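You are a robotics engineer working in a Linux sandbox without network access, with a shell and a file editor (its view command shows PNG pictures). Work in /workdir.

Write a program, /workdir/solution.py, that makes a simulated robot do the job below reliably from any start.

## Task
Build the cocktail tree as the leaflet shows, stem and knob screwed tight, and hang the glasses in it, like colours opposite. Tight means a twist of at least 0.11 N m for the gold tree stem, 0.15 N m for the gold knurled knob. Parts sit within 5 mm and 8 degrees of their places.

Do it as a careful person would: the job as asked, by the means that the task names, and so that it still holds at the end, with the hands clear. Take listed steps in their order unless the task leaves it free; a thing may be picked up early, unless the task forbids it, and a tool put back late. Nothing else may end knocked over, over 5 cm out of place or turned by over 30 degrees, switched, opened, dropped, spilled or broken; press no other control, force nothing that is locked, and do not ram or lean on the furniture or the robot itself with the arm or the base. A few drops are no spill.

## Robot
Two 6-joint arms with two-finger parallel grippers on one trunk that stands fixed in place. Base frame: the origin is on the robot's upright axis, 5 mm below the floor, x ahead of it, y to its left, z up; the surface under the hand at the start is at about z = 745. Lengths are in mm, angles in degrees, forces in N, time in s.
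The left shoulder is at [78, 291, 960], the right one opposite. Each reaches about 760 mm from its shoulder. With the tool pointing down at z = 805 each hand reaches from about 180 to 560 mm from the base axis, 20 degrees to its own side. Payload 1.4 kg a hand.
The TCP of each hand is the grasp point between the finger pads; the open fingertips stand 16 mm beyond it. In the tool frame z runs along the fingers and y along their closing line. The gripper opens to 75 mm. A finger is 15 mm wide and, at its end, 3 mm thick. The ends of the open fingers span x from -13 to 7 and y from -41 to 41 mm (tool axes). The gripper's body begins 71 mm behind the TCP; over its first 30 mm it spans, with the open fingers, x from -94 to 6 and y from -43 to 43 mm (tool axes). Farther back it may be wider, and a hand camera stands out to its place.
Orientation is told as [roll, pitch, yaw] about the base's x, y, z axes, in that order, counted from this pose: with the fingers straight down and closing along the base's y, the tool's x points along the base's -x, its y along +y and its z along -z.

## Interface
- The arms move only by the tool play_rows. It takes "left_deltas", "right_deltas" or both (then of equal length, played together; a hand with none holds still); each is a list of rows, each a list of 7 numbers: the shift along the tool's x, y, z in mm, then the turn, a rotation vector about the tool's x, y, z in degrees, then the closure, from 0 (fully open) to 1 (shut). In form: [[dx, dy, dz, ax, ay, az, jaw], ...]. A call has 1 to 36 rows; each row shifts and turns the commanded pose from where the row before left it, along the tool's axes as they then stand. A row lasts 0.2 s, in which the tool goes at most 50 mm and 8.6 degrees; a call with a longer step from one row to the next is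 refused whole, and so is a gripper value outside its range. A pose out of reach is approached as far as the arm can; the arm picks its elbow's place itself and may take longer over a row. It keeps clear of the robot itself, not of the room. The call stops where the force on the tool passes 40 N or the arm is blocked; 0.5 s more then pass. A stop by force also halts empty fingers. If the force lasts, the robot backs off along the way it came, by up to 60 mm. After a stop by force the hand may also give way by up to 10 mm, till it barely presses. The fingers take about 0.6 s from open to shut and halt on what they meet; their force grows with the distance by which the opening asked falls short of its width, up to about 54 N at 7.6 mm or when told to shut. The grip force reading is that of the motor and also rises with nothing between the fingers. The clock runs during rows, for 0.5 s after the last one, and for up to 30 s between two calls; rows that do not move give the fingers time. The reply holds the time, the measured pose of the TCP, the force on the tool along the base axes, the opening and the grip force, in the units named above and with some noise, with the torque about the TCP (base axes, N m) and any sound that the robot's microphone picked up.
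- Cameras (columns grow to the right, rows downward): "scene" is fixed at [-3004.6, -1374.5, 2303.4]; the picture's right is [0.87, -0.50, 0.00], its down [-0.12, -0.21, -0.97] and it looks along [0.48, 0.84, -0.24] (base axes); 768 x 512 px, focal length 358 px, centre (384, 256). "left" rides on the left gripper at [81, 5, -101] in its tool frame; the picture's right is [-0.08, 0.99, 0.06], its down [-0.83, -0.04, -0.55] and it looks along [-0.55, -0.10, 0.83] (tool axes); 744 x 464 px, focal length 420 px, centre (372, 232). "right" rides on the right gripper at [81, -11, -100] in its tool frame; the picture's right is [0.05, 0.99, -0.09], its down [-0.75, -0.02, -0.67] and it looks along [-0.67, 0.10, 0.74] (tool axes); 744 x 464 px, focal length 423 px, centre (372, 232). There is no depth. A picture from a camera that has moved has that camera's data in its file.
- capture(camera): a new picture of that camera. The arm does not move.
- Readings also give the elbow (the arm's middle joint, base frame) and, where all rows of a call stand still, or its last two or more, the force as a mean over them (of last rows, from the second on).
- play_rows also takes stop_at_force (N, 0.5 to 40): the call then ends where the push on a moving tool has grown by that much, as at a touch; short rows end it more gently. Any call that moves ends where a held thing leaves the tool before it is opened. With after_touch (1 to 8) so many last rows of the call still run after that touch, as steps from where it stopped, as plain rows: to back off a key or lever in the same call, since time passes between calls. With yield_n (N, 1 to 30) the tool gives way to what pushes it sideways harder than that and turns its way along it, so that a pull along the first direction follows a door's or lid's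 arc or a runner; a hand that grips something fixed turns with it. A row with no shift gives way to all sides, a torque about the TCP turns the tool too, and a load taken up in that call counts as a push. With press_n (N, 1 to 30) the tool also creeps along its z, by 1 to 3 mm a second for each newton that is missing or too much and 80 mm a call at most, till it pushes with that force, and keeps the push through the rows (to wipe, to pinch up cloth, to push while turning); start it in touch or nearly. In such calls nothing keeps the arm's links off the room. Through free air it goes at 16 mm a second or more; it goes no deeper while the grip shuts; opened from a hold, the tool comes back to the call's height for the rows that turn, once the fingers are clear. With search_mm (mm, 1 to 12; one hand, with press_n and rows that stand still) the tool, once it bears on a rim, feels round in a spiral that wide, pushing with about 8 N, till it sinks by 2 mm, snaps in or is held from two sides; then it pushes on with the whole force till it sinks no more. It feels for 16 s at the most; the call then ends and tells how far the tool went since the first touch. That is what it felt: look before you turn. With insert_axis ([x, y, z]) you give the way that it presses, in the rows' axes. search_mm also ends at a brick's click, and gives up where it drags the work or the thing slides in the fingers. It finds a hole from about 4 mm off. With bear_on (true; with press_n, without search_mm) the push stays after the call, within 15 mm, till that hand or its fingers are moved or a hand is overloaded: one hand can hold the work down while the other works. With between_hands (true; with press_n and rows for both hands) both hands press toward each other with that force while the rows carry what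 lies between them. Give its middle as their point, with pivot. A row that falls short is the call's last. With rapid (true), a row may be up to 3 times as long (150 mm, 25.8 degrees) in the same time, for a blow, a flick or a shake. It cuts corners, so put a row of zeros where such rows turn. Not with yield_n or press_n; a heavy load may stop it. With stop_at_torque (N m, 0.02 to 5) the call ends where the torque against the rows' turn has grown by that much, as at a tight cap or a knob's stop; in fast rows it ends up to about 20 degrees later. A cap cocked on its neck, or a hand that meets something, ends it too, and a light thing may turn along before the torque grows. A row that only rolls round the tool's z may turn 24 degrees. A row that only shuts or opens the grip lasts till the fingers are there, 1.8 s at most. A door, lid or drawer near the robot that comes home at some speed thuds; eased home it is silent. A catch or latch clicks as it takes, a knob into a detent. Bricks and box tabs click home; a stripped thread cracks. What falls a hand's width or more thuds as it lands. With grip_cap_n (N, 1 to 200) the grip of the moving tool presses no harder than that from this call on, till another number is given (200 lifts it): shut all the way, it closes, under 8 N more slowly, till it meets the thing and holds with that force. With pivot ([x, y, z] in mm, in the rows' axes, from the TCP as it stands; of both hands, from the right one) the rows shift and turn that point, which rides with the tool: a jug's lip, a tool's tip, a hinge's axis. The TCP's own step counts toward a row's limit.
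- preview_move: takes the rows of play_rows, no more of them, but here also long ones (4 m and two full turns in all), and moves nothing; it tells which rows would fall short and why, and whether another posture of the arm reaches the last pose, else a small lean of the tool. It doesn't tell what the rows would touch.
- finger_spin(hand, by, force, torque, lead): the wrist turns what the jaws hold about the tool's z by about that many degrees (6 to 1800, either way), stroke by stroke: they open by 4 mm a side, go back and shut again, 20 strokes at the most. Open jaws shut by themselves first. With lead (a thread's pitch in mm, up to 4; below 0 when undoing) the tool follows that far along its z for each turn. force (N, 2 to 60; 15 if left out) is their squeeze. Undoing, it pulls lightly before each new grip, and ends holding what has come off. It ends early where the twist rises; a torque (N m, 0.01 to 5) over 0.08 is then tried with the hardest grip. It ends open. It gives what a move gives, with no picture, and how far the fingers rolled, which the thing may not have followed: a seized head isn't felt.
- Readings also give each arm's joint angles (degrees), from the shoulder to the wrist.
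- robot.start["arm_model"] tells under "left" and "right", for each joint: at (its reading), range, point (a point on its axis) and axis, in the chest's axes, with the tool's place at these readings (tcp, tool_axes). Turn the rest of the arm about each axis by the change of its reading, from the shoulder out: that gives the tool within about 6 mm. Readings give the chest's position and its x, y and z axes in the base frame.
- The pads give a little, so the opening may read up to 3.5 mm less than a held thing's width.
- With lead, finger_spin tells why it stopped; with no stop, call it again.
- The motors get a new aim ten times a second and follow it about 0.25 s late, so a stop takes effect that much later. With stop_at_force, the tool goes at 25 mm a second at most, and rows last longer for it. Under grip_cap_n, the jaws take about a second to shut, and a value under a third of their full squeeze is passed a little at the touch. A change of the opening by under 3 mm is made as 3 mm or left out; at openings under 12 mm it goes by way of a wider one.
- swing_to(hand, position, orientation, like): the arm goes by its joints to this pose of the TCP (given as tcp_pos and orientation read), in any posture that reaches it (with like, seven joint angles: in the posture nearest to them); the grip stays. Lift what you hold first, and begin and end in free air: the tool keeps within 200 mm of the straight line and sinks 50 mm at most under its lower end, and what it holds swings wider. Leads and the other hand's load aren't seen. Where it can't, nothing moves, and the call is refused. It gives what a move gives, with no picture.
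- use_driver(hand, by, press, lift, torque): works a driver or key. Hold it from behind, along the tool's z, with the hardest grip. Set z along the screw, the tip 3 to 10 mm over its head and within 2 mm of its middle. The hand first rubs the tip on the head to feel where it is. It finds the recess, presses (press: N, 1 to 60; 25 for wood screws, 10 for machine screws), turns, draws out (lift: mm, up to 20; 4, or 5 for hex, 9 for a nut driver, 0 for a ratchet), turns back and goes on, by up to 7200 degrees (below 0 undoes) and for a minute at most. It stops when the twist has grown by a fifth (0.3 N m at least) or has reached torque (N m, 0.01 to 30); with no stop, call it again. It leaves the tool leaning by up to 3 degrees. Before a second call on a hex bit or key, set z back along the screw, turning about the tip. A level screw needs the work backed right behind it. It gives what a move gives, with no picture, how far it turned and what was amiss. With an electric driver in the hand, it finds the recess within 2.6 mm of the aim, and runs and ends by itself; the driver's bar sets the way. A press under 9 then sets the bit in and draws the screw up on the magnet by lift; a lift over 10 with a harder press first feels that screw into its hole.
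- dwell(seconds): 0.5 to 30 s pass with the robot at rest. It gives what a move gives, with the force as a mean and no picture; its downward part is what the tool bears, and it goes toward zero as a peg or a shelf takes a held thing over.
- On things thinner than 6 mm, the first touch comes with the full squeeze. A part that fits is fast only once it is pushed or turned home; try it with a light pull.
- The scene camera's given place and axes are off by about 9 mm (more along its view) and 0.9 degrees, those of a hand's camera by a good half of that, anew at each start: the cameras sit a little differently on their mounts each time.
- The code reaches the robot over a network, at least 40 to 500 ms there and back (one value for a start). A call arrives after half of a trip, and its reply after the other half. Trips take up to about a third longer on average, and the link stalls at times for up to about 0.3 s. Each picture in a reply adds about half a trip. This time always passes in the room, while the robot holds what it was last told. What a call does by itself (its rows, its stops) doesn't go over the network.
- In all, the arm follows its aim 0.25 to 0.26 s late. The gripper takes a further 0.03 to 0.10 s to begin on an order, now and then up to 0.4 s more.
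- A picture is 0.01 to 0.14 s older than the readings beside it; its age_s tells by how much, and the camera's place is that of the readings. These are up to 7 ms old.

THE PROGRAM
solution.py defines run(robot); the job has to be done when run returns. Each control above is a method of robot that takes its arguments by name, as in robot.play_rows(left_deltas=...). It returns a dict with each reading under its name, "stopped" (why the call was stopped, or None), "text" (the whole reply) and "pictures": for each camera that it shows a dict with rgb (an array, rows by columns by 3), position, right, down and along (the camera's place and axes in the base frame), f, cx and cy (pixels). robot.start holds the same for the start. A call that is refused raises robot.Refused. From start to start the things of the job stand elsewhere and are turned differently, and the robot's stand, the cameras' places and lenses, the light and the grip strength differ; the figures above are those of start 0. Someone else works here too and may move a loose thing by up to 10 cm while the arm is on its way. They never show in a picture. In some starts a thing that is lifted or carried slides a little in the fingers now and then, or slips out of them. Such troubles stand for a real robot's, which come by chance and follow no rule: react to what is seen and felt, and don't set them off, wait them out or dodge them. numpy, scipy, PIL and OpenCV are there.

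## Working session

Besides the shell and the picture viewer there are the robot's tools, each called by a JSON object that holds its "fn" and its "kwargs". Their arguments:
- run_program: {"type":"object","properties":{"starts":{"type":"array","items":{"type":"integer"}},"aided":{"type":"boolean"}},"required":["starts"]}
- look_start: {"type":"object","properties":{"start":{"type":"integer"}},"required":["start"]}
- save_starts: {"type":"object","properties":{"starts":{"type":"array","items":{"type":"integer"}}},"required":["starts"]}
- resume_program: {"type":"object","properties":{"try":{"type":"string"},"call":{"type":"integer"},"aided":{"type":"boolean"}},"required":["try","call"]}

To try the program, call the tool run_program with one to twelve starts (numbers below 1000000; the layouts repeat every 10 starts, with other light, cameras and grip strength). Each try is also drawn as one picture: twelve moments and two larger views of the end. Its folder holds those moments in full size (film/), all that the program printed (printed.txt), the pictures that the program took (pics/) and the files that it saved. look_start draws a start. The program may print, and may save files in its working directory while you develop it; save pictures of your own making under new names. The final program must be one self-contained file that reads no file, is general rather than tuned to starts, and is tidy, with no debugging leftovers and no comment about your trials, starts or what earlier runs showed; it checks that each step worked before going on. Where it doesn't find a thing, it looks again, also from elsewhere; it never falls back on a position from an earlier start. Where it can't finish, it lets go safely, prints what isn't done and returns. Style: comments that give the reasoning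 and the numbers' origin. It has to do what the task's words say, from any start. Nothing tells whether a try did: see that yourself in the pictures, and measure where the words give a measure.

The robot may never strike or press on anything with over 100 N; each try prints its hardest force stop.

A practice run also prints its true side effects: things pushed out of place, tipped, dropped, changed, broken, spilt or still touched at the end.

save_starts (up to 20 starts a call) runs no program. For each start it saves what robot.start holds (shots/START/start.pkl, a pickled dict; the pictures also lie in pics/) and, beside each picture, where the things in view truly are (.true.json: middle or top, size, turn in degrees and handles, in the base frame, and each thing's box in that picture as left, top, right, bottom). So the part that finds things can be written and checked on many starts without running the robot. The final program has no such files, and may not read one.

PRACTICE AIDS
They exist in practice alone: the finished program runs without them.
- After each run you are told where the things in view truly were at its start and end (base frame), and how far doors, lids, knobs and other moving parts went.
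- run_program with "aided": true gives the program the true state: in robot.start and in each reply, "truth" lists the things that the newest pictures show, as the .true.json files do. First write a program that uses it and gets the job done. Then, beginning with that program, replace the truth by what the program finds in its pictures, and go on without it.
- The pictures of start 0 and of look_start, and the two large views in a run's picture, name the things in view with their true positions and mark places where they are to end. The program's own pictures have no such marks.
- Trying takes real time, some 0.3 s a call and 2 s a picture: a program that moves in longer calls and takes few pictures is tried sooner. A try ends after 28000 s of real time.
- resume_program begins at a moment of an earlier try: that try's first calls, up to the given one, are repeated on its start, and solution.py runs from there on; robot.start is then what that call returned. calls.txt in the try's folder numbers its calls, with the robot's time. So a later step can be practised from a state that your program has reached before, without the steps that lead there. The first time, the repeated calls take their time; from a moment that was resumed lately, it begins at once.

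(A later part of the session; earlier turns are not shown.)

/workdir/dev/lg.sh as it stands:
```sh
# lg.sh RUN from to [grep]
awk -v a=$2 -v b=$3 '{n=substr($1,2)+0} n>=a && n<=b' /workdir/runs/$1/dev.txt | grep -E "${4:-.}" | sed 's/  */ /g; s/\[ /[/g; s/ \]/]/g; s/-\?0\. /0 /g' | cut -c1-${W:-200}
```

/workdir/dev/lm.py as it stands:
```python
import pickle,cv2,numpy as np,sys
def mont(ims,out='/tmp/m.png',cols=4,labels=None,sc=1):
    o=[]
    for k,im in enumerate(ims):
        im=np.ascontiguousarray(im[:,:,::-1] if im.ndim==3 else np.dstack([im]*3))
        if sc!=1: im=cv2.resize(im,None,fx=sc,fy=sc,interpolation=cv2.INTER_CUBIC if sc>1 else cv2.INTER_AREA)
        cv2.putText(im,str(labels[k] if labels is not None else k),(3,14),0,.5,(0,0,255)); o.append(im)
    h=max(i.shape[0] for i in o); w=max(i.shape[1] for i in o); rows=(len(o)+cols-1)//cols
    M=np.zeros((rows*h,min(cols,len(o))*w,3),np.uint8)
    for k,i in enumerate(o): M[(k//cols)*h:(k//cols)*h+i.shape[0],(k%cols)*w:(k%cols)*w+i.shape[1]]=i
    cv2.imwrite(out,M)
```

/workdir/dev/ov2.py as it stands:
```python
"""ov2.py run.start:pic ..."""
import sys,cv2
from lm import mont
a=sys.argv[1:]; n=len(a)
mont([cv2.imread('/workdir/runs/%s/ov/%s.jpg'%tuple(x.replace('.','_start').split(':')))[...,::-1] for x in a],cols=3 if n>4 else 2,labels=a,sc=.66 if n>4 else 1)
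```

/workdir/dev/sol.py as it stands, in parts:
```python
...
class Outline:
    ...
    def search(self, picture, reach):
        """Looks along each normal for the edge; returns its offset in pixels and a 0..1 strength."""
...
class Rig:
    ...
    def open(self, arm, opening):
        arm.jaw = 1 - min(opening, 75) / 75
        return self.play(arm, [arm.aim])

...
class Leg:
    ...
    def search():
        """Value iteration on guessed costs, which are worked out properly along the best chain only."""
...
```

```bash
cd /workdir/dev; cat > tw.py <<'EOF'
import re,glob,sys,numpy as np
for f in sorted(glob.glob('../runs/0[23][0-9]_*/dev.txt'))+sorted(glob.glob('../runs/04*/dev.txt')):
    if f<'../runs/'+sys.argv[1]: continue
    out=[]; cur=[]; prev=None
    for l in open(f):
        m=re.search(r'\] ([lr]) (\d+) \[([^\]]*)\] 1.0 +-> .* t (\S+) w (\S+) (\S+)',l)
        small=m and abs(float(m.group(3).split()[-1])-2)<.15 and int(m.group(2))==2 and 20<float(m.group(5))<37
        if small:
            if not cur and prev: cur=[prev]
            cur.append(tuple(map(float,m.group(4,5,6))))
        else:
            if len(cur)>2: out.append(('S' if cur[0][1]>30 else 'K')+f'{cur[0][2]:.0f}N:'+','.join(f'{100*c[0]:.0f}' for c in cur))
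            cur=[]
        prev=tuple(map(float,m.group(4,5,6))) if m else None
    if out: print(f[8:-8],*out)
EOF
python3 tw.py 023
```

```text
023_start1 S16N:41,28,34 K53N:33,26,31
023_start13 S18N:28,17,21,21,23,34,37 K57N:36,44,59
023_start2 S14N:27,35,31 K54N:26,22,23,30,41
023_start7 S17N:30,32,29 K52N:39,28,37
023_start8 S16N:32,30,29 K58N:38,46,47
025_start15 S16N:22,28,26 K51N:36,29,42
025_start21 S16N:24,14,12,6 S17N:18,13,22,37,29 K52N:23,33,35
025_start26 S17N:21,14,22,21,26,26,34 K60N:20,20,16,45,34
025_start3 S15N:25,33,45 K58N:40,31,24
025_start33 S16N:24,20,17,18,14,8 S14N:19,19,22,24,6 S16N:31,28,27 K57N:49,55,52
025_start37 S15N:27,47,28 K52N:18,26,14,34,27,30
025_start4 S17N:34,28,31 K60N:22,27,17,18,31,23,43
025_start9 S14N:37,21,23 K50N:27,32,34
029_start0 S15N:30,29,31 K54N:53,58,34
029_start16 S17N:44,34,53 K60N:35,45,47
029_start21 S16N:31,26,27 K52N:50,52,53
029_start24 S18N:33,37,32 K60N:31,30,30
029_start30 S15N:27,22,20,27,33 K54N:39,50,45
029_start40 S16N:26,21,18,24,11 S18N:25,15,15,26,39 K54N:20,16,22,24,35,46
029_start49 S15N:19,15,22,38,35 K50N:25,27,31,40
029_start5 S17N:30,25,19 K52N:41,21,23,27,30,43
034_start17 S17N:23,16,24,24,28,28 K52N:56,35,52
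034_start18 S17N:23,12,15,18,29,39
036_start105 S16N:26,25,12,21,20,36 K51N:40,41,42
036_start17 S15N:28,33,29 K52N:28,27,33,27,35
037_start103 S15N:11,6,4 S19N:42,30,31 K57N:48,50,54
037_start108 S16N:29,24,19,23,30,31 K58N:25,24,32,29
037_start28 S15N:19,16,30,38 K58N:28,23,27,29,37
038_start110 S17N:36,26,26 K54N:42,38,42
038_start111 S16N:28,22,18,22,15,8 K52N:26,20,40
038_start114 S14N:26,29,28 K60N:18,23,26,35,42
038_start116 S13N:18,14,11 S13N:18,16,15,28,19,32 K60N:34,39,49
```

```bash
cd /workdir/dev; python3 ov2.py 038.111:128 038.111:129 038.111:130 038.111:64; W=200 bash lg.sh 038_start116 495 562 | sed "s/'grip_cap_n': //" | cut -c1-150
```

```text
[495 940] r 3 [-0.4 -1.1 22.1 0.3 -0.1 0.] 0.67 -> [275.4 75.3 760.1] [0.5 -2.1 88.8] F [4.4 5.5 -1.2] t -0.01 w 25.1 0.0 
[496 941] r 1 [-0.6 -0.7 -1.9 -0.1 -0.3 0.2] 0.67 -> [275. 74.4 759.9] [0.7 -2. 88.7] F [-2.8 -6.1 0.6] t -0.01 w 25.1 0.0 
[497 942] r 1 [-1.5 -1.1 -2.1 0.1 -0.4 0.1] 0.67 -> [277.3 75. 761.] [0.7 -2.3 88.5] F [-1.8 -1.3 -0.5] t -0.02 w 25.1 0.1 
[498 943] r 1 [-0.8 1.2 -1. 0.1 -0.1 -0.1] 0.67 -> [275.6 76.4 761.5] [0.4 -2.5 88.7] F [0.7 0.2 -2.9] t 0.11 w 25.1 0.2 
[499 945] r 2 [0 0 0 0 0 0.] 1.0 {200} -> [276.2 75.9 761.3] [0.6 -2.5 88.6] F [0.3 2.4 -0.7] t -0.01 w 11.0 59.9 
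[500 946] r 4 [-1.1 0.1 -29.9 0 0 0.] 1.0 -> [275.1 75. 787.3] [0.6 -2.3 88.6] F [0.7 1. -2.1] t 0.03 w 11.0 59.8 
[501 946] PIC 71 r 0.1s 2 HELD bran[-0.7 0 -2.7 -0.3 0.4 0.2] s0.75/0.35
[502 954] r 27 [-87.4 -414.5 -147. 58.8 -17.7 94.8] 1.0 -> [472.5 -132.4 955.4] [1.3 -15.8 -19.2] F [1.6 0.8 0.5] t 0.01 w 11.0 59.8 
[503 958] l 16 [-195.6 -161.5 246.1 69.1 -7.5 79.5] 0.0 -> [446.8 49. 1053.3] [-0.7 -49.8 -89.3] F [-2.7 1.7 -2.6] t 0.02 w 75.0 0.0 
[504 958] PIC 72 l 0.4s 6 bran m1
[505 958] PIC 73 r 0.2s 6 HELD bran[0.3 0.1 -0.3 0 1.7 0.3] s0.61/0.22
[506 958] PIC 74 l 0.4s 5 bran m1
[507 962] r 2 [-0.3 -2.7 6.8 0.5 -1.7 0.1] 1.0 -> [472.9 -134.2 952.8] [1.3 -16.8 -19.3] F [2.3 0.9 4.5] t 0.03 w 11.0 59.7 
[508 963] r 1 [0.3 -1.6 5.4 0 0 -0.] 1.0 -> [472.6 -134.4 953.2] [1.8 -17.4 -19.5] F [5.7 3.2 7.] t 0.02 w 11.0 60.3 
[509 964] r 1 [0.1 -1.3 5.4 0 0 -0.] 1.0 -> [472.8 -135.3 952.8] [2.3 -17.4 -19.6] F [2.1 1.8 8.7] t -0.05 w 11.0 59.7 
[510 965] r 1 [0.5 -0.5 4.9 1.5 -0.1 -0.3] 1.0 -> [472.8 -135.2 952.3] [2.1 -17.3 -19.6] F [-1. 0.5 5.8] t 0.03 w 11.0 59.8 
[511 966] r 1 [0.4 -0.5 4.5 1.3 -0.2 -0.3] 1.0 -> [472.9 -134.6 951.7] [1.5 -17.3 -19.5] F [-5.3 -0.8 6.2] t 0.02 w 11.0 59.7 
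[512 968] r 1 [0.1 -1.1 4. 0 0 -0.] 1.0 -> [473.6 -135. 950.8] [1.5 -17.4 -19.4] F [-0.7 1.3 9.4] t 0.05 w 11.0 59.8 
[513 969] r 1 [0.5 -0.9 2.9 0 0 -0.] 1.0 -> [474.9 -135.5 948.6] [1.6 -17.7 -19.5] F [1.1 1. 10.2] t -0.01 w 11.0 60.1 
[514 970] r 1 [0.9 -0.8 0.1 0 0 -0.] 1.0 -> [475. -135.7 948.6] [1.8 -17.9 -19.5] F [0.9 0.6 10.6] t 0.0 w 11.0 60.3 
[515 971] r 1 [1. -0.6 -0.1 0 0 -0.] 1.0 -> [474.9 -135.8 948.8] [1.8 -18. -19.6] F [2.2 1.7 11.] t -0.03 w 11.0 60.0 
[516 971] PIC 75 r 0.2s 5 HELD bran[0.6 -0.1 0.5 0 -0.6 -0.1] s0.46/0.15
[517 971] PIC 76 l 0.4s 5 bran m1
[518 974] r 1 [1.3 -0.7 0.1 1.1 1.1 -0.2] 1.0 -> [474.7 -135. 948.3] [1.1 -17.8 -19.6] F [1.6 1.9 10.2] t 0.05 w 11.0 60.1 
[519 975] r 1 [0.4 -1.3 -0.4 0 0 -0.] 1.0 -> [475. -135.7 948.3] [1.1 -17.8 -19.7] F [-0.6 0.6 8.1] t 0.0 w 11.0 60.6 
[520 976] r 1 [0.8 -0.9 -0.5 0 0 -0.] 1.0 -> [475. -135.9 948.4] [1.2 -17.9 -19.7] F [0.6 1.8 9.4] t -0.04 w 11.0 59.9 
[521 977] r 1 [0.8 -0.8 -0.5 0 0 -0.] 1.0 -> [474.9 -135.9 948.5] [1.2 -18. -19.7] F [1.4 0.8 9.8] t -0.03 w 11.0 59.7 
[522 978] r 1 [1. -0.6 0.4 0.4 1.1 -0.4] 1.0 -> [475. -135.9 948.1] [0.9 -17.6 -19.4] F [-3.3 0.9 7.1] t -0.06 w 11.0 60.2 
[523 979] r 1 [0.8 -0.7 -0.5 0 0 -0.] 1.0 -> [475. -135.8 948.2] [0.9 -17.6 -19.4] F [-1.3 -0.9 7.9] t -0.02 w 11.0 60.3 
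[524 980] r 1 [0.8 -0.7 -0.4 0 0 -0.] 1.0 -> [475. -135.9 948.3] [0.9 -17.7 -19.4] F [1.8 1.9 9.4] t -0.07 w 11.0 59.7 
[525 982] r 1 [0.9 -0.6 -0.4 0 0 -0.] 1.0 -> [474.8 -135.9 948.4] [1. -17.8 -19.4] F [1.7 1.4 9.9] t -0.04 w 11.0 59.6 
[526 983] r 1 [0.7 -0.6 -0.4 0 0 -0.] 1.0 -> [474.7 -136. 948.5] [1.1 -17.9 -19.5] F [1.8 1.4 10.4] t -0.02 w 11.0 60.4 
[527 985] r 6 [4. 1. 14.7 0 0 0.] 1.0 -> [478.6 -137.3 940.9] [1.7 -19.1 -19.9] F [2. 0.2 11.1] t 0.0 w 11.0 60.1 
[528 987] r 7 [5.5 1.4 19.9 0 0 0.] 1.0 -> [482.5 -138.1 918.7] [1.6 -19.6 -20.2] F [0.6 0.8 7.1] t -0.02 w 11.0 59.6 
[528 987] ## press ('branch', 3) [1. 0.6 23.3 -1. -0.4] -> [9. 1.3 -8. -2.7 -0.8] True
[529 987] PIC 77 r 0.2s 4 HELD bran[0 0 0 0 0 -0.] unseen
[530 987] PIC 78 l 0.4s 5 bran m2
[531 991] r 5 [-9.5 -2.4 -34.6 0 0 0.] 1.0 -> [464.9 -149.5 927.5] [-3.3 -15.7 -18.7] F [-4.5 -2.1 -1.5] t 0.0 w 11.0 59.8 
[532 991] PIC 79 r 0.3s 5 HELD bran[0 0 0 0 0 0.] unseen
[533 991] PIC 80 l 0.4s 5 bran m4
[534 995] r 5 [-8.6 15.8 -18.9 -3.9 -1.2 0.5] 1.0 -> [474.4 -138. 940.1] [-0.9 -16.7 -18.9] F [5.8 2.1 1.2] t 0.07 w 11.0 59.8 
[535 996] r 2 [-0.6 2.7 -7.4 -1.5 -0.2 0.3] 1.0 -> [475.4 -135.8 943.3] [0.1 -16.9 -19.2] F [2. -0.4 -1.6] t 0.0 w 11.0 59.9 
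[536 997] r 1 [0.6 0.3 -4.4 0 0 -0.] 1.0 -> [475.6 -134.7 948.8] [0.8 -17.2 -19.3] F [8.9 3.2 1.1] t -0.01 w 11.0 59.6 
[537 998] r 1 [1.5 -0.7 0.5 0 0 -0.] 1.0 -> [475.7 -135.1 948.9] [0.9 -17.4 -19.4] F [8.6 2.6 0.5] t -0.03 w 11.0 60.4 
[538 1000] r 1 [1.7 -0.5 0.5 0 0 -0.] 1.0 -> [475.7 -134.7 949.] [1.2 -17.6 -19.4] F [7.8 2.1 1.5] t -0.03 w 11.0 59.6 
[539 1001] r 1 [1.6 -0.7 0.4 0 0 -0.] 1.0 -> [475.6 -134.6 949.1] [1.5 -18. -19.6] F [4.3 1. -0.3] t 0.03 w 11.0 59.9 
[540 1002] r 1 [1.6 -0.8 1.1 0.7 1.1 -0.3] 1.0 -> [475.2 -134.7 948.7] [1.3 -17.7 -19.5] F [-4.1 -2.4 -3.5] t -0.02 w 11.0 59.9 
[541 1003] r 1 [1.1 -0.6 0.3 0 0 -0.] 1.0 -> [475.4 -134.6 949.3] [1.4 -17.8 -19.5] F [4.1 0.2 1.6] t 0.0 w 11.0 60.3 
[542 1004] r 1 [1.4 -0.8 0.7 0 0 -0.] 1.0 -> [475. -134.6 948.2] [1.5 -17.8 -19.6] F [-5. -3.3 -2.8] t 0.04 w 11.0 59.7 
[543 1004] PIC 81 r 0.3s 5 HELD bran[0 0 0 0 0 0.] unseen
[544 1004] PIC 82 l 0.4s 6 bran m6
[545 1007] r 1 [1.9 -0.3 0.8 0.6 1.2 -0.3] 1.0 -> [474.7 -134.8 947.4] [1. -17.4 -19.4] F [-4.3 -3.8 -2.8] t -0.02 w 11.0 60.2 
[546 1008] r 1 [1.2 -0.1 -0.3 0 0 -0.] 1.0 -> [474.8 -134.6 947.8] [1.1 -17.4 -19.4] F [0.9 -1.2 -1.3] t 0.03 w 11.0 59.8 
[547 1009] r 1 [1.3 -0.3 0 0 0 -0.] 1.0 -> [474.9 -134.5 948.] [1.2 -17.5 -19.5] F [4.4 -0.1 0.] t 0.04 w 11.0 60.2 
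[548 1010] r 1 [1.4 -0.4 0.1 0 0 -0.] 1.0 -> [474.7 -134.5 948.] [1.3 -17.7 -19.5] F [5. -0.5 0.6] t 0.08 w 11.0 59.9 
[549 1012] r 1 [1.3 -0.3 0 0 0 -0.] 1.0 -> [474.7 -134.4 947.9] [1.6 -18. -19.8] F [9.3 1.4 1.9] t 0.09 w 11.0 59.8 
[550 1013] r 1 [1.3 -0.3 0.7 0.7 1.2 -0.5] 1.0 -> [473.7 -134.9 946.6] [0.6 -17.1 -19.4] F [-4.3 -4.6 -3.2] t -0.03 w 11.0 59.7 
[551 1014] r 1 [0.4 0.2 -0.5 0 0 -0.] 1.0 -> [473.8 -134.6 946.8] [0.7 -17.1 -19.5] F [1.9 -3. -0.9] t -0.04 w 11.0 60.2 
[552 1015] r 1 [0.5 -0.1 -0.4 0 0 -0.] 1.0 -> [473.9 -134.6 946.8] [0.7 -17.1 -19.5] F [1.9 -1.5 -0.7] t 0.01 w 11.0 60.2 
[553 1016] r 1 [0.5 -0.1 -0.4 0 0 -0.] 1.0 -> [474. -134.5 946.9] [0.8 -17.1 -19.5] F [4.2 -1.3 -0.6] t 0.02 w 11.0 59.8 
[554 1018] r 6 [3.5 0.2 14.9 0 0 0.] 1.0 -> [473.8 -134.4 933.2] [0.8 -17.2 -19.5] F [5.2 -0.7 0.2] t 0.03 w 11.0 60.2 
[555 1020] r 6 [3.5 0.2 15. 0 0 0.] 1.0 -> [472.8 -134.7 921.5] [0.9 -17.3 -19.5] F [4.6 -0.5 0.4] t 0.04 w 11.0 60.0 
[555 1020] ## press ('branch', 3) [0.8 0.3 23.3 -0.3 -0.] -> [-0.3 -0.5 -2.4 -0.5 -0.1] True
[556 1020] PIC 83 r 0.3s 2 HELD bran[0 0 0 0 0 -0.] unseen; hub m1; knob m1
[557 1020] PIC 84 l 0.3s 5 bran m7
[558 1024] r 2 [-20.6 2.6 -2.5 -1.2 -4.2 1.4] 1.0 -> [474.9 -137.4 921.4] [0.8 -17.7 -20.] F [4.4 0.3 -1.1] t -0.04 w 11.0 60.0 
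[559 1025] r 1 [0 0 0 0 0 0.] 0.67 -> [474.2 -135.9 920.3] [0.8 -17.7 -19.9] F [1.5 -0.3 -0.2] t 0.01 w 25.1 0.0 heard: thud
[560 1026] r 4 [0.4 0.6 -37.8 0 0.1 -0.] 0.67 -> [461.1 -132.3 953.8] [0.6 -17.1 -19.7] F [1.3 0.2 0.2] t -0.01 w 25.1 0.2 
[561 1026] PIC 85 r 0.3s 5 bran m1
[562 1026] PIC 86 l 0.4s 5 bran m2
[562 1026] >> verify 
[562 1026] >> look_anew branch[483.2 -139.5 915.5]
```

View /tmp/m.png

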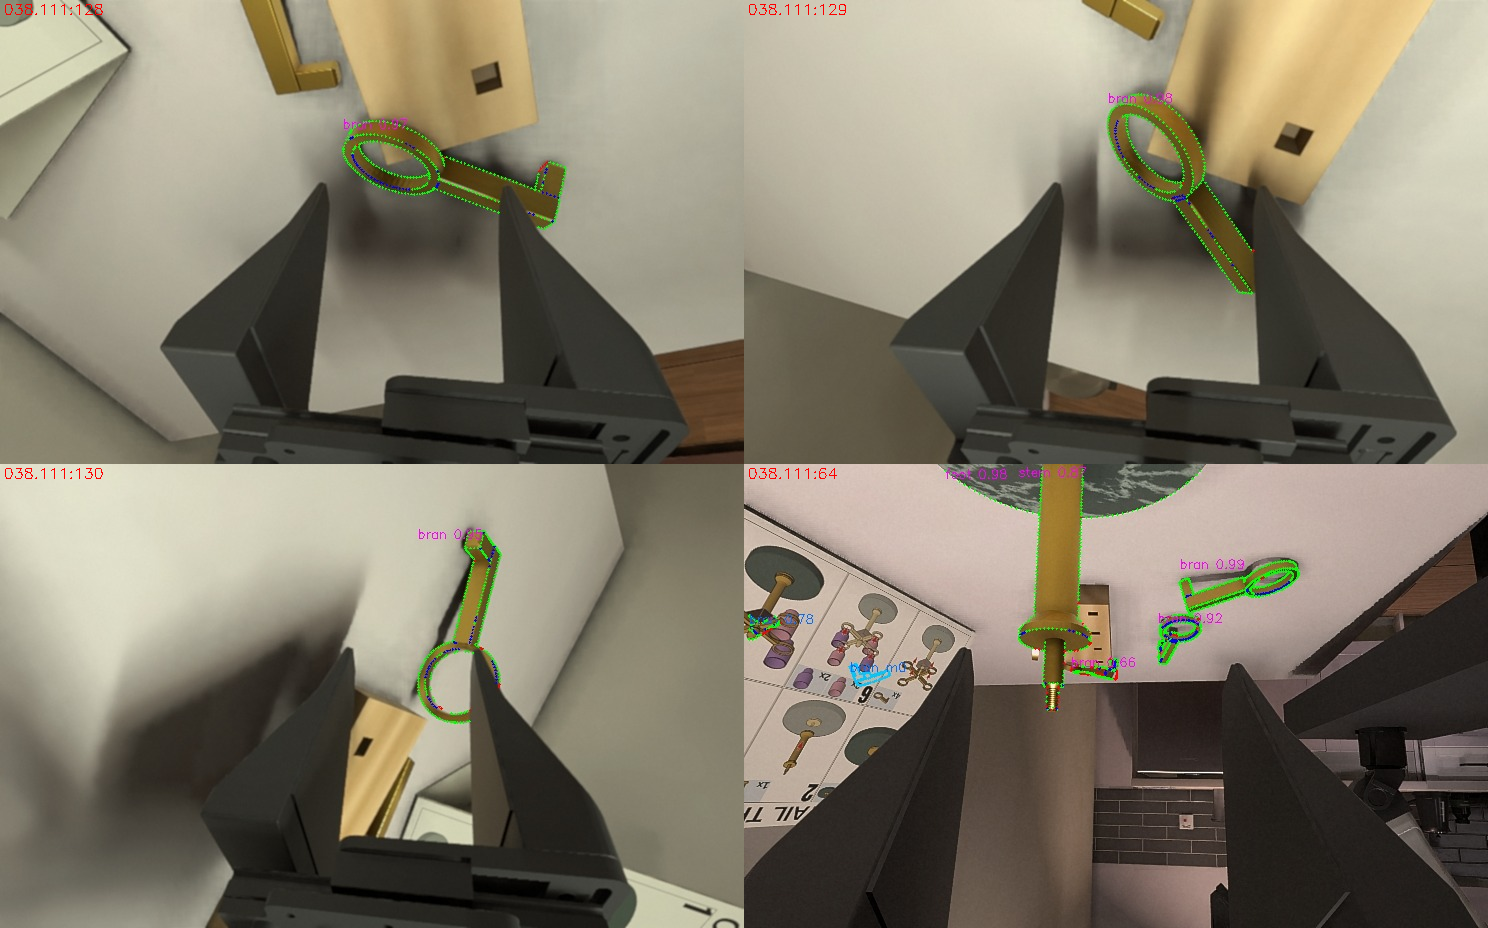

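```bash
cd /workdir/dev; python3 ov2.py 038.116:73 038.116:74 038.116:75 038.116:76 038.116:83 038.116:84
```

```text
(no output)
```

View /tmp/m.png

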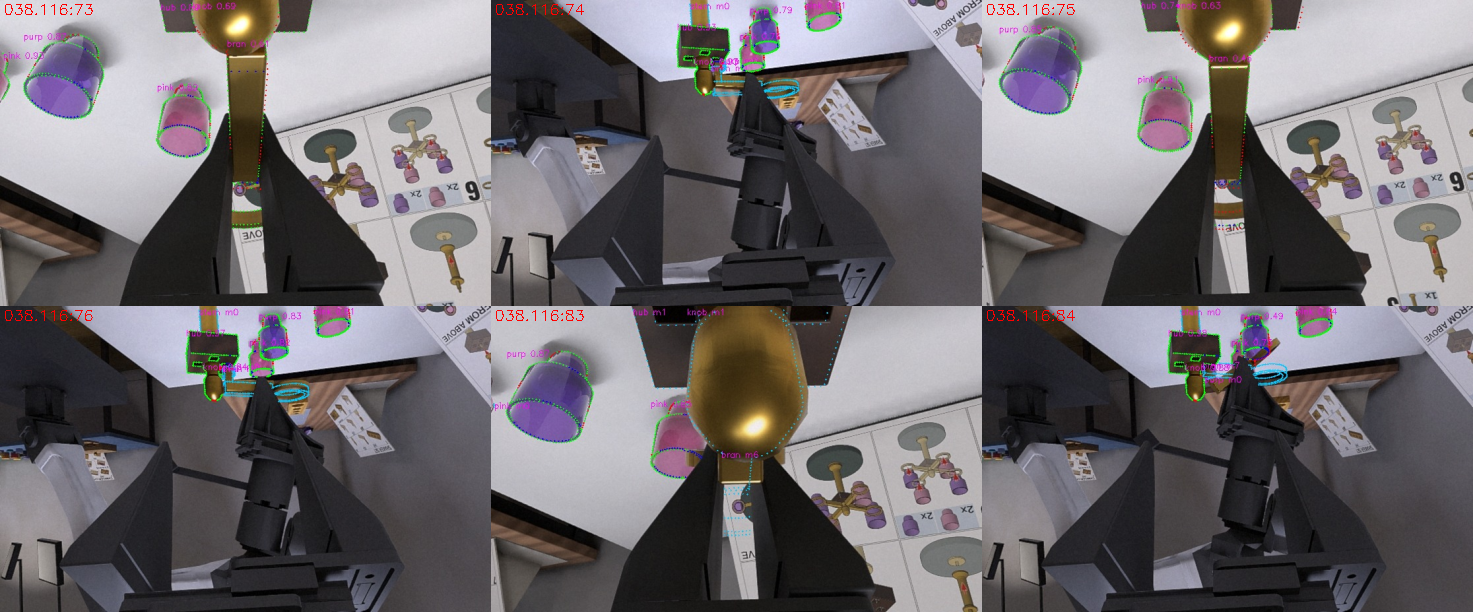

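```bash
cd /workdir/src; sed -n '1,60p;150,170p;185,500p' f_world.py
```

```text
# ======================================================================================================
# The world: one Kalman filter over both arms' errors, the cameras' mounts and the things' poses
# ======================================================================================================

PLATE = Shape().add_piece(box((-80, 152), (-440, 440), (800, 885)), BLACK)  # carries the arms; from pictures
GOLD_GROUND = Shape().add_turned([(radius + 2, z) for radius, z in BOSS], GOLD)  # no gold edge shows against it
MAP_X, MAP_Y = np.arange(0, 1200, 10), np.arange(-1200, 1200, 10)


def about_pads(local, shift, turn):
    """Covariance of a held thing's pose from how far it may slide and swivel at the pads, in the tool's axes."""
    lever = step_map(np.eye(3), local[:3, 3] - 5 * Z)
    return lever @ spread(shift, turn) @ lever.T


class Thing:
    """Something with an estimated pose `local` in its parent: the table, a hand or another thing."""

    def __init__(self, kind, parent, local):
        self.kind, self.parent, self.local = kind, parent, local
        self.seen_from, self.tried_from, self.seen_in, self.misses, self.fit = [], [], -1, 0, None
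        self.seated = False

    @property
    def T(self):
        return self.local if self.parent is None else self.parent.T @ self.local

    @property
    def middle(self):
        return apply(self.T, self.kind.shape.middle)

    @property
    def confirmed(self):
        """Seen at one place from two sides, which a figure on the leaflet would not be."""
        return len(self.seen_from) > 1 and norm(np.ptp(self.seen_from, axis=0)) > 60

    def locate(self, size):
        above, J = (np.eye(4), np.zeros((6, size))) if self.parent is None else self.parent.locate(size)
        T = above @ self.local
        J = step_map(np.eye(3), T[:3, 3] - above[:3, 3]) @ J
        own = step_map(above)
        if self.kind and self.kind.shape.is_round:
            own[3:] -= np.outer(T[:3, 2], T[:3, 2] @ own[3:])
        J[:, self.slots] += own
        return T, J

    def correct(self, step):
        if self.kind and self.kind.shape.is_round:  # nothing can be known of a turn about its own axis
            step = step - np.r_[0, 0, 0, self.local[:3, 2] * (self.local[:3, 2] @ step[3:])]
        self.local = nudged(self.local, step)


class World:
    def __init__(self, arms):
        self.arms, self.nodes, self.things, self.P, self.pictures = arms, [], [], np.zeros((0, 0)), 0
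        self.table = self.enter(Thing(None, None, pose(p=(0, 0, 742))), spread((0, 0, 10), 0))
        for arm in arms:
            self.enter(arm, np.diag(np.r_[ERROR_SPREAD, [0.5] * 3, [0.15] * 3] ** 2))
            arm.camera = self.enter(Thing(None, arm, arm.told_mount), spread(5, 0.35))
        self.white, self.not_white = np.zeros((2, len(MAP_X), len(MAP_Y)))

    # ---- what is known

    @property
    def height(self):
        return self.table.local[2, 3]

    def loose(self, *kinds):
        return [t for t in self.things if t.parent is self.table and t.confirmed and (not kinds or t.kind in kinds)]

    def nearest_arm(self, point):
        return min(self.arms, key=lambda arm: norm(point - arm.base))

    def remoteness(self, thing):
        return norm(thing.middle - self.nearest_arm(thing.middle).base)

    def lacking(self):
        """The kinds of which not every piece is accounted for."""
        sure = [t.kind for t in self.things if t.confirmed and (t.parent is not self.table or not t.misses)]
        return [kind for kind in KINDS if sure.count(kind) < kind.count]

    # ---- taking in a picture

    def see(self, arm, data):
        self.pictures += 1
        arm.read = camera_pose(data) @ inv(arm.told_mount)  # the same reading, with more digits
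        # What the error model leaves over (about 0.5 mm and 0.15 degrees) is remembered only for nearby postures.
        q = arm.joints(arm.read)
        memory, wobble = np.exp(-0.05 - norm(q - arm.pictured_at) / 50), arm.slots[-6:]
        arm.wobble, arm.pictured_at = arm.wobble * memory, q
        self.P[wobble] *= memory
        self.P[:, wobble] *= memory
        self.P[np.ix_(wobble, wobble)] += (1 - memory ** 2) * spread(0.6, 0.15)
        view = View(self, arm, Picture(data, arm.whites))
        view.fit_fingers()
        order = sorted(self.things, key=lambda t: (t is not arm.held, not t.confirmed, KINDS.index(t.kind)))
        # A thing that does not fit at first gets a second chance once the others have pinned the camera down.
        for thing in [t for t in order if view.track(t, False) is False]:
            if view.track(thing, True) is False:
                thing.misses += 1
        view.map_table()
        for thing in order:
            if thing.kind is BRANCH and thing.parent is self.table and thing.seen_in == self.pictures:
                view.challenge(thing)
        view.discover()
        for thing in list(self.things):
            if thing.parent is self.table and thing.kind is not FOOT and self.is_phantom(thing):
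                self.forget(thing)
        return view

    def is_phantom(self, thing):
        """Whether a thing has been missed too often, or would have to lie inside the foot or the rest."""
        points = apply(thing.T, thing.kind.skin)
        return thing.misses > (2 if thing.confirmed else 0) or any(
            (other.kind.shape.distance(apply(inv(other.T), points)) < -1).mean() > 0.35
            for other in self.loose(FOOT, REST) if other is not thing and other.seen_in == self.pictures)


class View:
    """The work on one picture."""

    def __init__(self, world, arm, picture):
        self.world, self.arm, self.picture, self.camera = world, arm, picture, arm.camera
        self.hand = hand_shape(round(arm.opening, 1))
        self.robot = [(PLATE, np.eye(4))] + [b for a in world.arms if a is not arm for b in a.bodies()]

    def bodies(self, things):
        back = inv(self.camera.T)
        return [(self.hand, inv(self.camera.local))] + [(shape, back @ T) for shape, T in self.robot + [
            (t.kind.shape, t.T) for t in things]]

    def others(self, thing=None):
        return self.bodies([t for t in self.world.things if t is not thing and (t.misses == 0 or t.parent is not self.world.table)])

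    def fit_fingers(self):
        """The fingers in the picture tell where the camera really sits on the hand."""
        if self.arm.held is None and len(self.camera.seen_from) < 8:
            M, J = self.world.relative(self.camera, self.arm)
            reaches = (5, 3, 2) if self.camera.seen_from else (45, 25, 12, 6, 3, 2)
            fit = Fit(self.picture, self.hand, M, J @ self.world.P @ J.T + spread(0.5, 0.1), reaches=reaches)
            if fit.support > 0.6 and self.world.absorb(self.camera, self.arm, self.hand, fit, 40):
                self.camera.seen_from.append(self.camera.T[:3, 3])

    def convincing(self, kind, fit, least):
        """Whether enough of a fitted outline is there, and filled with the right material."""
        if fit.support < least or fit.count < 14:
            return False
        outline = fit.outline
        pixels = (outline.pixels - 2.5 * outline.normal)[outline.outer & (outline.colour == kind.colour)]
        return len(pixels) < 10 or all(sample(maps[kind.colour], pixels[None]).mean() > share
                                       for maps, share in ((self.picture.maps, 0.15), (self.picture.may_be, 0.33)))

    def track(self, thing, may_have_moved):
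        """Looks for a known thing where it should be. True: found. False: missing. None: out of sight."""
        world, picture, kind = self.world, self.picture, thing.kind
        M, J = world.relative(self.camera, thing)
        middle, radius = apply(M, kind.shape.middle), kind.shape.radius
        if middle[2] < 30 or norm(middle) > 900 or not picture.inside(picture.project(middle), -picture.f * radius / middle[2]):
            return None
        thing.tried_from.append(self.camera.T[:3, 3])
        others = self.others(thing)
        if thing.parent is not world.table and kind is STEM:
            others += [(GOLD_GROUND, inv(self.camera.T) @ foot.T) for foot in world.loose(FOOT)]
        outline = Outline(picture, kind.shape, M, others)
        showing = outline.outer.sum() / outline.whole
        if outline.outer.sum() < 20 or showing < 0.15:
            return None
        known = J @ world.P @ J.T
        at_middle = step_map(np.eye(3), middle - M[:3, 3])
        sideways = np.cross(unit(middle), np.eye(3)) @ at_middle[:3]
        blur = np.sqrt(np.trace(sideways @ known @ sideways.T)) * picture.f / middle[2]  # in pixels
        from_middle = np.linalg.inv(at_middle)
        slack = from_middle @ spread(1, 1.5) @ from_middle.T
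        moves = self.moves(thing) if may_have_moved else []
        slack += sum(J[:, thing.slots] @ move @ J[:, thing.slots].T for move, _ in moves)
        begins = [M]
        if blur > 5 or may_have_moved:
            begins.append(self.slide(kind, M, others, 3 * blur + 25 * may_have_moved * picture.f / middle[2]))
        reaches = (20, 12, 8, 5, 3, 2) if may_have_moved else (10, 6, 4, 3, 2)
        fit = max((Fit(picture, kind.shape, M, 4 * known + slack, others, reaches, b) for b in begins),
                  key=lambda f: f.count * f.support)
        found = self.convincing(kind, fit, 0.55 if may_have_moved or blur > 5 else 0.42)
        found &= fit.share > (0.25 if blur > 5 else 0.08)
        if found and not world.absorb(self.camera, thing, kind.shape, fit, 30):
            if not may_have_moved:
                return False
            found = thing.confirmed and any(fit.share > share and self.follow(thing, fit, move) for move, share in moves)
        if not found:
            return False if showing > 0.45 and norm(middle) < 650 or thing.parent is not world.table else None
        self.sighted(thing, fit)
        return True

    def moves(self, thing):
        """The ways in which a thing can have moved: (covariance, share of its outline that has to bear it out)."""
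        if thing.parent in self.world.arms:  # the holder's camera is much the nearer witness
            trusted = thing.parent is self.arm or thing.seen_in < self.world.pictures - 1
            return [(about_pads(thing.local, (8, 0, 8), (0, 15, 0)), 0.2)] * trusted
        if thing.parent is self.world.table:
            return [(spread((15, 15, 0), (0, 0, 15)), 0.25)] + [(spread(8, 10), 0.65)] * (thing.kind in PARTS)
        return [(spread(0, (0, 0, 15)) if thing.seated else spread(8, 10), 0.25)]

    def follow(self, thing, fit, move):
        """Takes in the fit if that move explains it."""
        world = self.world
        world.loosen(thing, move)
        if not world.absorb(self.camera, thing, thing.kind.shape, fit, 30):
            world.loosen(thing, -move)
            return False
        if thing.parent is world.table and move[2, 2]:
            world.settle(thing)
        return True

    def sighted(self, thing, fit):
        thing.seen_from.append(self.camera.T[:3, 3])
        thing.seen_in, thing.misses, thing.fit = self.world.pictures, 0, fit

    def evidence(self, colour, hidden):
        """+1 where the material shows, -1 where it does not, 0 where nothing can be said."""
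        evidence = 2 * self.picture.maps[colour] - 1
        if colour == GOLD:  # gold can glare white
            evidence[(self.picture.bright > 250) & (evidence < -0.4)] = -0.4
        return evidence * (1 - hidden)

    def match(self, kind, stack, evidence, around, reach):
        """Slides the silhouette of each pose in a stack over the evidence; returns the scores and shifted poses."""
        picture = self.picture
        middles = stack[:, :3, :3] @ kind.shape.middle + stack[:, :3, 3]
        cell = max(1.0, kind.cell * picture.f / middles[0, 2])
        points = kind.bulk @ stack[:, :3, :3].transpose(0, 2, 1) + stack[:, None, :3, 3]
        cells = np.rint((picture.project(points) - picture.project(middles)[:, None]) / cell).astype(int)
        half, steps = min(int(abs(cells).max()), 90), int(reach / cell) + 1
        corner = around - cell * (half + steps)
        patch = cv2.warpAffine(evidence, np.c_[np.eye(2) * cell, corner], (2 * (half + steps) + 1,) * 2,
                               flags=cv2.INTER_LINEAR | cv2.WARP_INVERSE_MAP)
        up = self.camera.T[2, :3]
        scores, moved = [], []
        for M, middle, at in zip(stack, middles, np.clip(cells, -half, half) + half):
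            template = np.zeros((2 * half + 1,) * 2, np.float32)
            template[at[:, 1], at[:, 0]] = 1
            _, score, _, where = cv2.minMaxLoc(cv2.matchTemplate(patch, template, cv2.TM_CCORR))
            ray = picture.rays(around + (np.array(where) - steps) * cell)
            steep = max(unit(ray) @ up, unit(middle) @ up) < -0.3  # then keep the height, else the distance
            scores.append(score * cell ** 2)
            moved.append(shifted(M, ray * ((middle @ up) / (ray @ up) if steep else middle[2]) - middle))
        return np.array(scores), moved

    def slide(self, kind, M, others, reach):
        near = norm(apply(M, kind.shape.middle)) + 10
        hidden = self.picture.paint([(shape, N) for shape, N in others if shape.colours[0] in (BLACK, kind.colour)
                                     or shape.radius < 80 and norm(apply(N, shape.middle)) < near])
        around = self.picture.project(apply(M, kind.shape.middle))
        return self.match(kind, M[None], self.evidence(kind.colour, hidden), around, min(reach, 120))[1][0]

    def map_table(self):
        """Counts for each cell of the table's plane how often it looked white and how often not."""
        picture, world = self.picture, self.world
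        grid = np.stack([*np.meshgrid(MAP_X, MAP_Y, indexing="ij"), np.full(world.white.shape, world.height)], -1)
        points = apply(inv(self.camera.T), grid)
        pixels = picture.project(points)
        shows = picture.inside(pixels, 2) & (points[..., 2] > 50) & (norm(points, axis=-1) < 2.5 * (
            self.camera.T[2, 3] - world.height)) & (sample(picture.paint(self.others(), 6), pixels) == 0)
        white = (sample(picture.chroma, pixels) < 0.09) & (sample(picture.bright, pixels) > 0.45 * np.percentile(
            picture.bright[::8, ::8], 90))
        world.white += shows & white
        world.not_white += shows & ~white

    def on_plane(self, pixel, height):
        C = self.camera.T
        ray = C[:3, :3] @ self.picture.rays(pixel)
        return C[:3, 3] + ray * (self.world.height + height - C[2, 3]) / min(ray[2], -1e-3)

    def discover(self):
        """Tries to explain each patch of a part's material that no known thing accounts for."""
        picture = self.picture
        for colour in (MARBLE, BEECH, PINK, PURPLE, WALNUT, GOLD):
            kinds, tried = [k for k in KINDS if k.colour == colour], np.zeros(picture.bright.shape, np.uint8)
            if not set(kinds) & set(self.world.lacking()):
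                continue
            least = {MARBLE: 5000, BEECH: 4000, GOLD: 300}.get(colour, 1100)  # mm2: about a third of a silhouette
            hidden = None
            for _ in range(10):
                if hidden is None:
                    others = self.others()
                    hidden = self.explained(colour, others)
                free = (picture.maps[colour] > 0.5).astype(np.uint8) & ~hidden & ~tried
                free = cv2.morphologyEx(cv2.medianBlur(free, 3), cv2.MORPH_CLOSE, np.ones((5, 5), np.uint8))
                _, labels, stats, centres = cv2.connectedComponentsWithStats(free)
                patches = []
                for label in np.flatnonzero(stats[1:, cv2.CC_STAT_AREA] > 80) + 1:
                    at = self.on_plane(centres[label], 15)
                    depth = apply(inv(self.camera.T), at)[2]
                    area = stats[label, cv2.CC_STAT_AREA] * (depth / picture.f) ** 2
                    boss = any(t.kind is FOOT and norm((t.T[:3, 3] - self.on_plane(centres[label], BOSS_TOP))[:2]) < 15
                               for t in self.world.things) and colour == GOLD
                    if least < area < 35 * least and depth < 850 and not boss and self.surrounded(labels == label) \
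                            and self.world.table_margin(at[None], wary=False)[0] > 0:
                        patches.append((area, label))
                if not patches:
                    break
                label = max(patches)[1]
                corner, size = stats[label, :2], stats[label, 2:4]
                kind, fit = self.identify(kinds, corner + size / 2, size.max() / 2, stats[label, cv2.CC_STAT_AREA],
                                          self.evidence(colour, hidden), others)
                if fit and self.add(kind, fit):
                    hidden = None
                else:
                    tried |= labels == label

    def surrounded(self, patch):
        """Whether a patch has table top beside it, unlike the floor or the things on other furniture."""
        picture = self.picture
        patch = patch[::2, ::2].astype(np.uint8)
        around = cv2.dilate(patch, np.ones((15, 15), np.uint8)) > patch
        table = (picture.chroma < 0.1) & (picture.bright > 85) | (picture.maps[MARBLE] > 0.5)
        return table[::2, ::2][around].mean() > 0.15

    def explained(self, colour, bodies):
        """The pixels in which no further thing of that material could show."""
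        picture = self.picture
        taken = picture.paint([b for b in bodies if b[0].colours[0] in (BLACK, colour) or b[0].radius < 85], 3)
        if colour == WALNUT:  # beech has the same hue but is brighter
            light = picture.bright > 0.72 * np.percentile(picture.bright[::8, ::8], 90)
            taken |= picture.paint([b for b in bodies if b[0] is REST.shape], 3) & light
        return taken

    def challenge(self, thing):
        """A branch's ring fits whichever way its bar points, so a poor fit has to stand against other poses."""
        old = thing.fit
        if old.support < 0.88 and old.share > 0.6 * old.support:
            others, around = self.others(thing), self.picture.project(apply(old.M, RING_MIDDLE))
            reach = 45 * self.picture.f / old.M[2, 3]
            _, fit = self.identify([BRANCH], around, reach, 300, self.evidence(GOLD, self.explained(GOLD, others)), others)
            if fit and fit.merit > 1.2 * old.merit and norm(step_between(old.M, fit.M)[3:]) > 12:
                if abs(apply(self.camera.T @ fit.M, BRANCH.skin)[:, 2].min() - self.world.height) < 12:
                    self.put(thing, fit)

    def identify(self, kinds, around, reach, area, evidence, others):
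        """Tries every resting pose of the kinds on a patch; returns the kind and fit that explain it best."""
        back = inv(self.camera.T)
        best = (0, None, None)
        for kind in kinds:
            stack = []
            for R, height in kind.rests:
                upright = R[2, 2] > 0.99
                period = 1 if upright and kind.shape.is_round else kind.period if upright else 360
                for yaw in range(0, period, 12 if kind.shape.radius > 50 else 18):
                    turned = rot(yaw * Z) @ R
                    middle = turned @ kind.shape.middle
                    stack.append(back @ pose(turned, self.on_plane(around, height + middle[2]) - middle))
            reach = max(reach, 0.6 * kind.shape.radius * self.picture.f / stack[0][2, 3])
            scores, moved = self.match(kind, np.array(stack), evidence, around, reach)
            for index in np.argsort(-scores)[:8 if kind is BRANCH else 3]:
                if scores[index] < 0.12 * min(area, 3000):
                    break
                M = moved[index]
                about = step_map(back, M[:3, 3] - apply(M, kind.shape.middle))
                tilt = 12 if kind is BRANCH else 4
                loose = about @ spread(12, (tilt, tilt, 15)) @ about.T
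                fit = Fit(self.picture, kind.shape, M, loose, others, (14, 9, 6, 4, 3, 2))
                if self.convincing(kind, fit, 0.55 if kind in GLASSES else 0.66) and fit.share > 0.38:
                    upside_down = (self.camera.T @ fit.M)[2, 2] < -0.5  # rare, and much alike from above
                    merit = fit.merit * kind.shape.spacing * (0.85 if upside_down else 1)
                    best = max(best, (merit, kind, fit), key=lambda entry: entry[0])
        return best[1:]

    def add(self, kind, fit):
        """Enters a newly found thing; it replaces one of its kind that has gone missing."""
        world = self.world
        local = inv(world.table.T) @ self.camera.T @ fit.M
        for other in world.things:
            alike = other.kind.colour == kind.colour or (other.kind, kind) == (REST, HUB)  # its end grain is dark
            if alike and other.seen_in == world.pictures and other.kind.shape.radius >= kind.shape.radius:
                if (other.kind.shape.distance(apply(inv(other.fit.M) @ fit.M, kind.bulk)) < 1).mean() > 0.3:
                    return False  # it is a piece of that other thing
        same = [t for t in world.things if t.kind is kind]
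        gone = [t for t in same if t.seen_in < world.pictures and (kind is FOOT or t.misses and t in world.loose())]
        thing = min(gone, key=lambda t: norm(t.local[:3, 3] - local[:3, 3]), default=None)
        if thing is None or thing.confirmed and norm(thing.local[:3, 3] - local[:3, 3]) > 160:
            if kind is FOOT and same:
                return False
            thing = world.enter(Thing(kind, world.table, local), np.zeros((6, 6)))
            world.things.append(thing)
        self.put(thing, fit)
        return True

    def put(self, thing, fit):
        world = self.world
        world.attach(thing, world.table, inv(world.table.T) @ self.camera.T @ fit.M, spread(40, 20))
        world.absorb(self.camera, thing, thing.kind.shape, fit)
        world.settle(thing)
        self.sighted(thing, fit)
```

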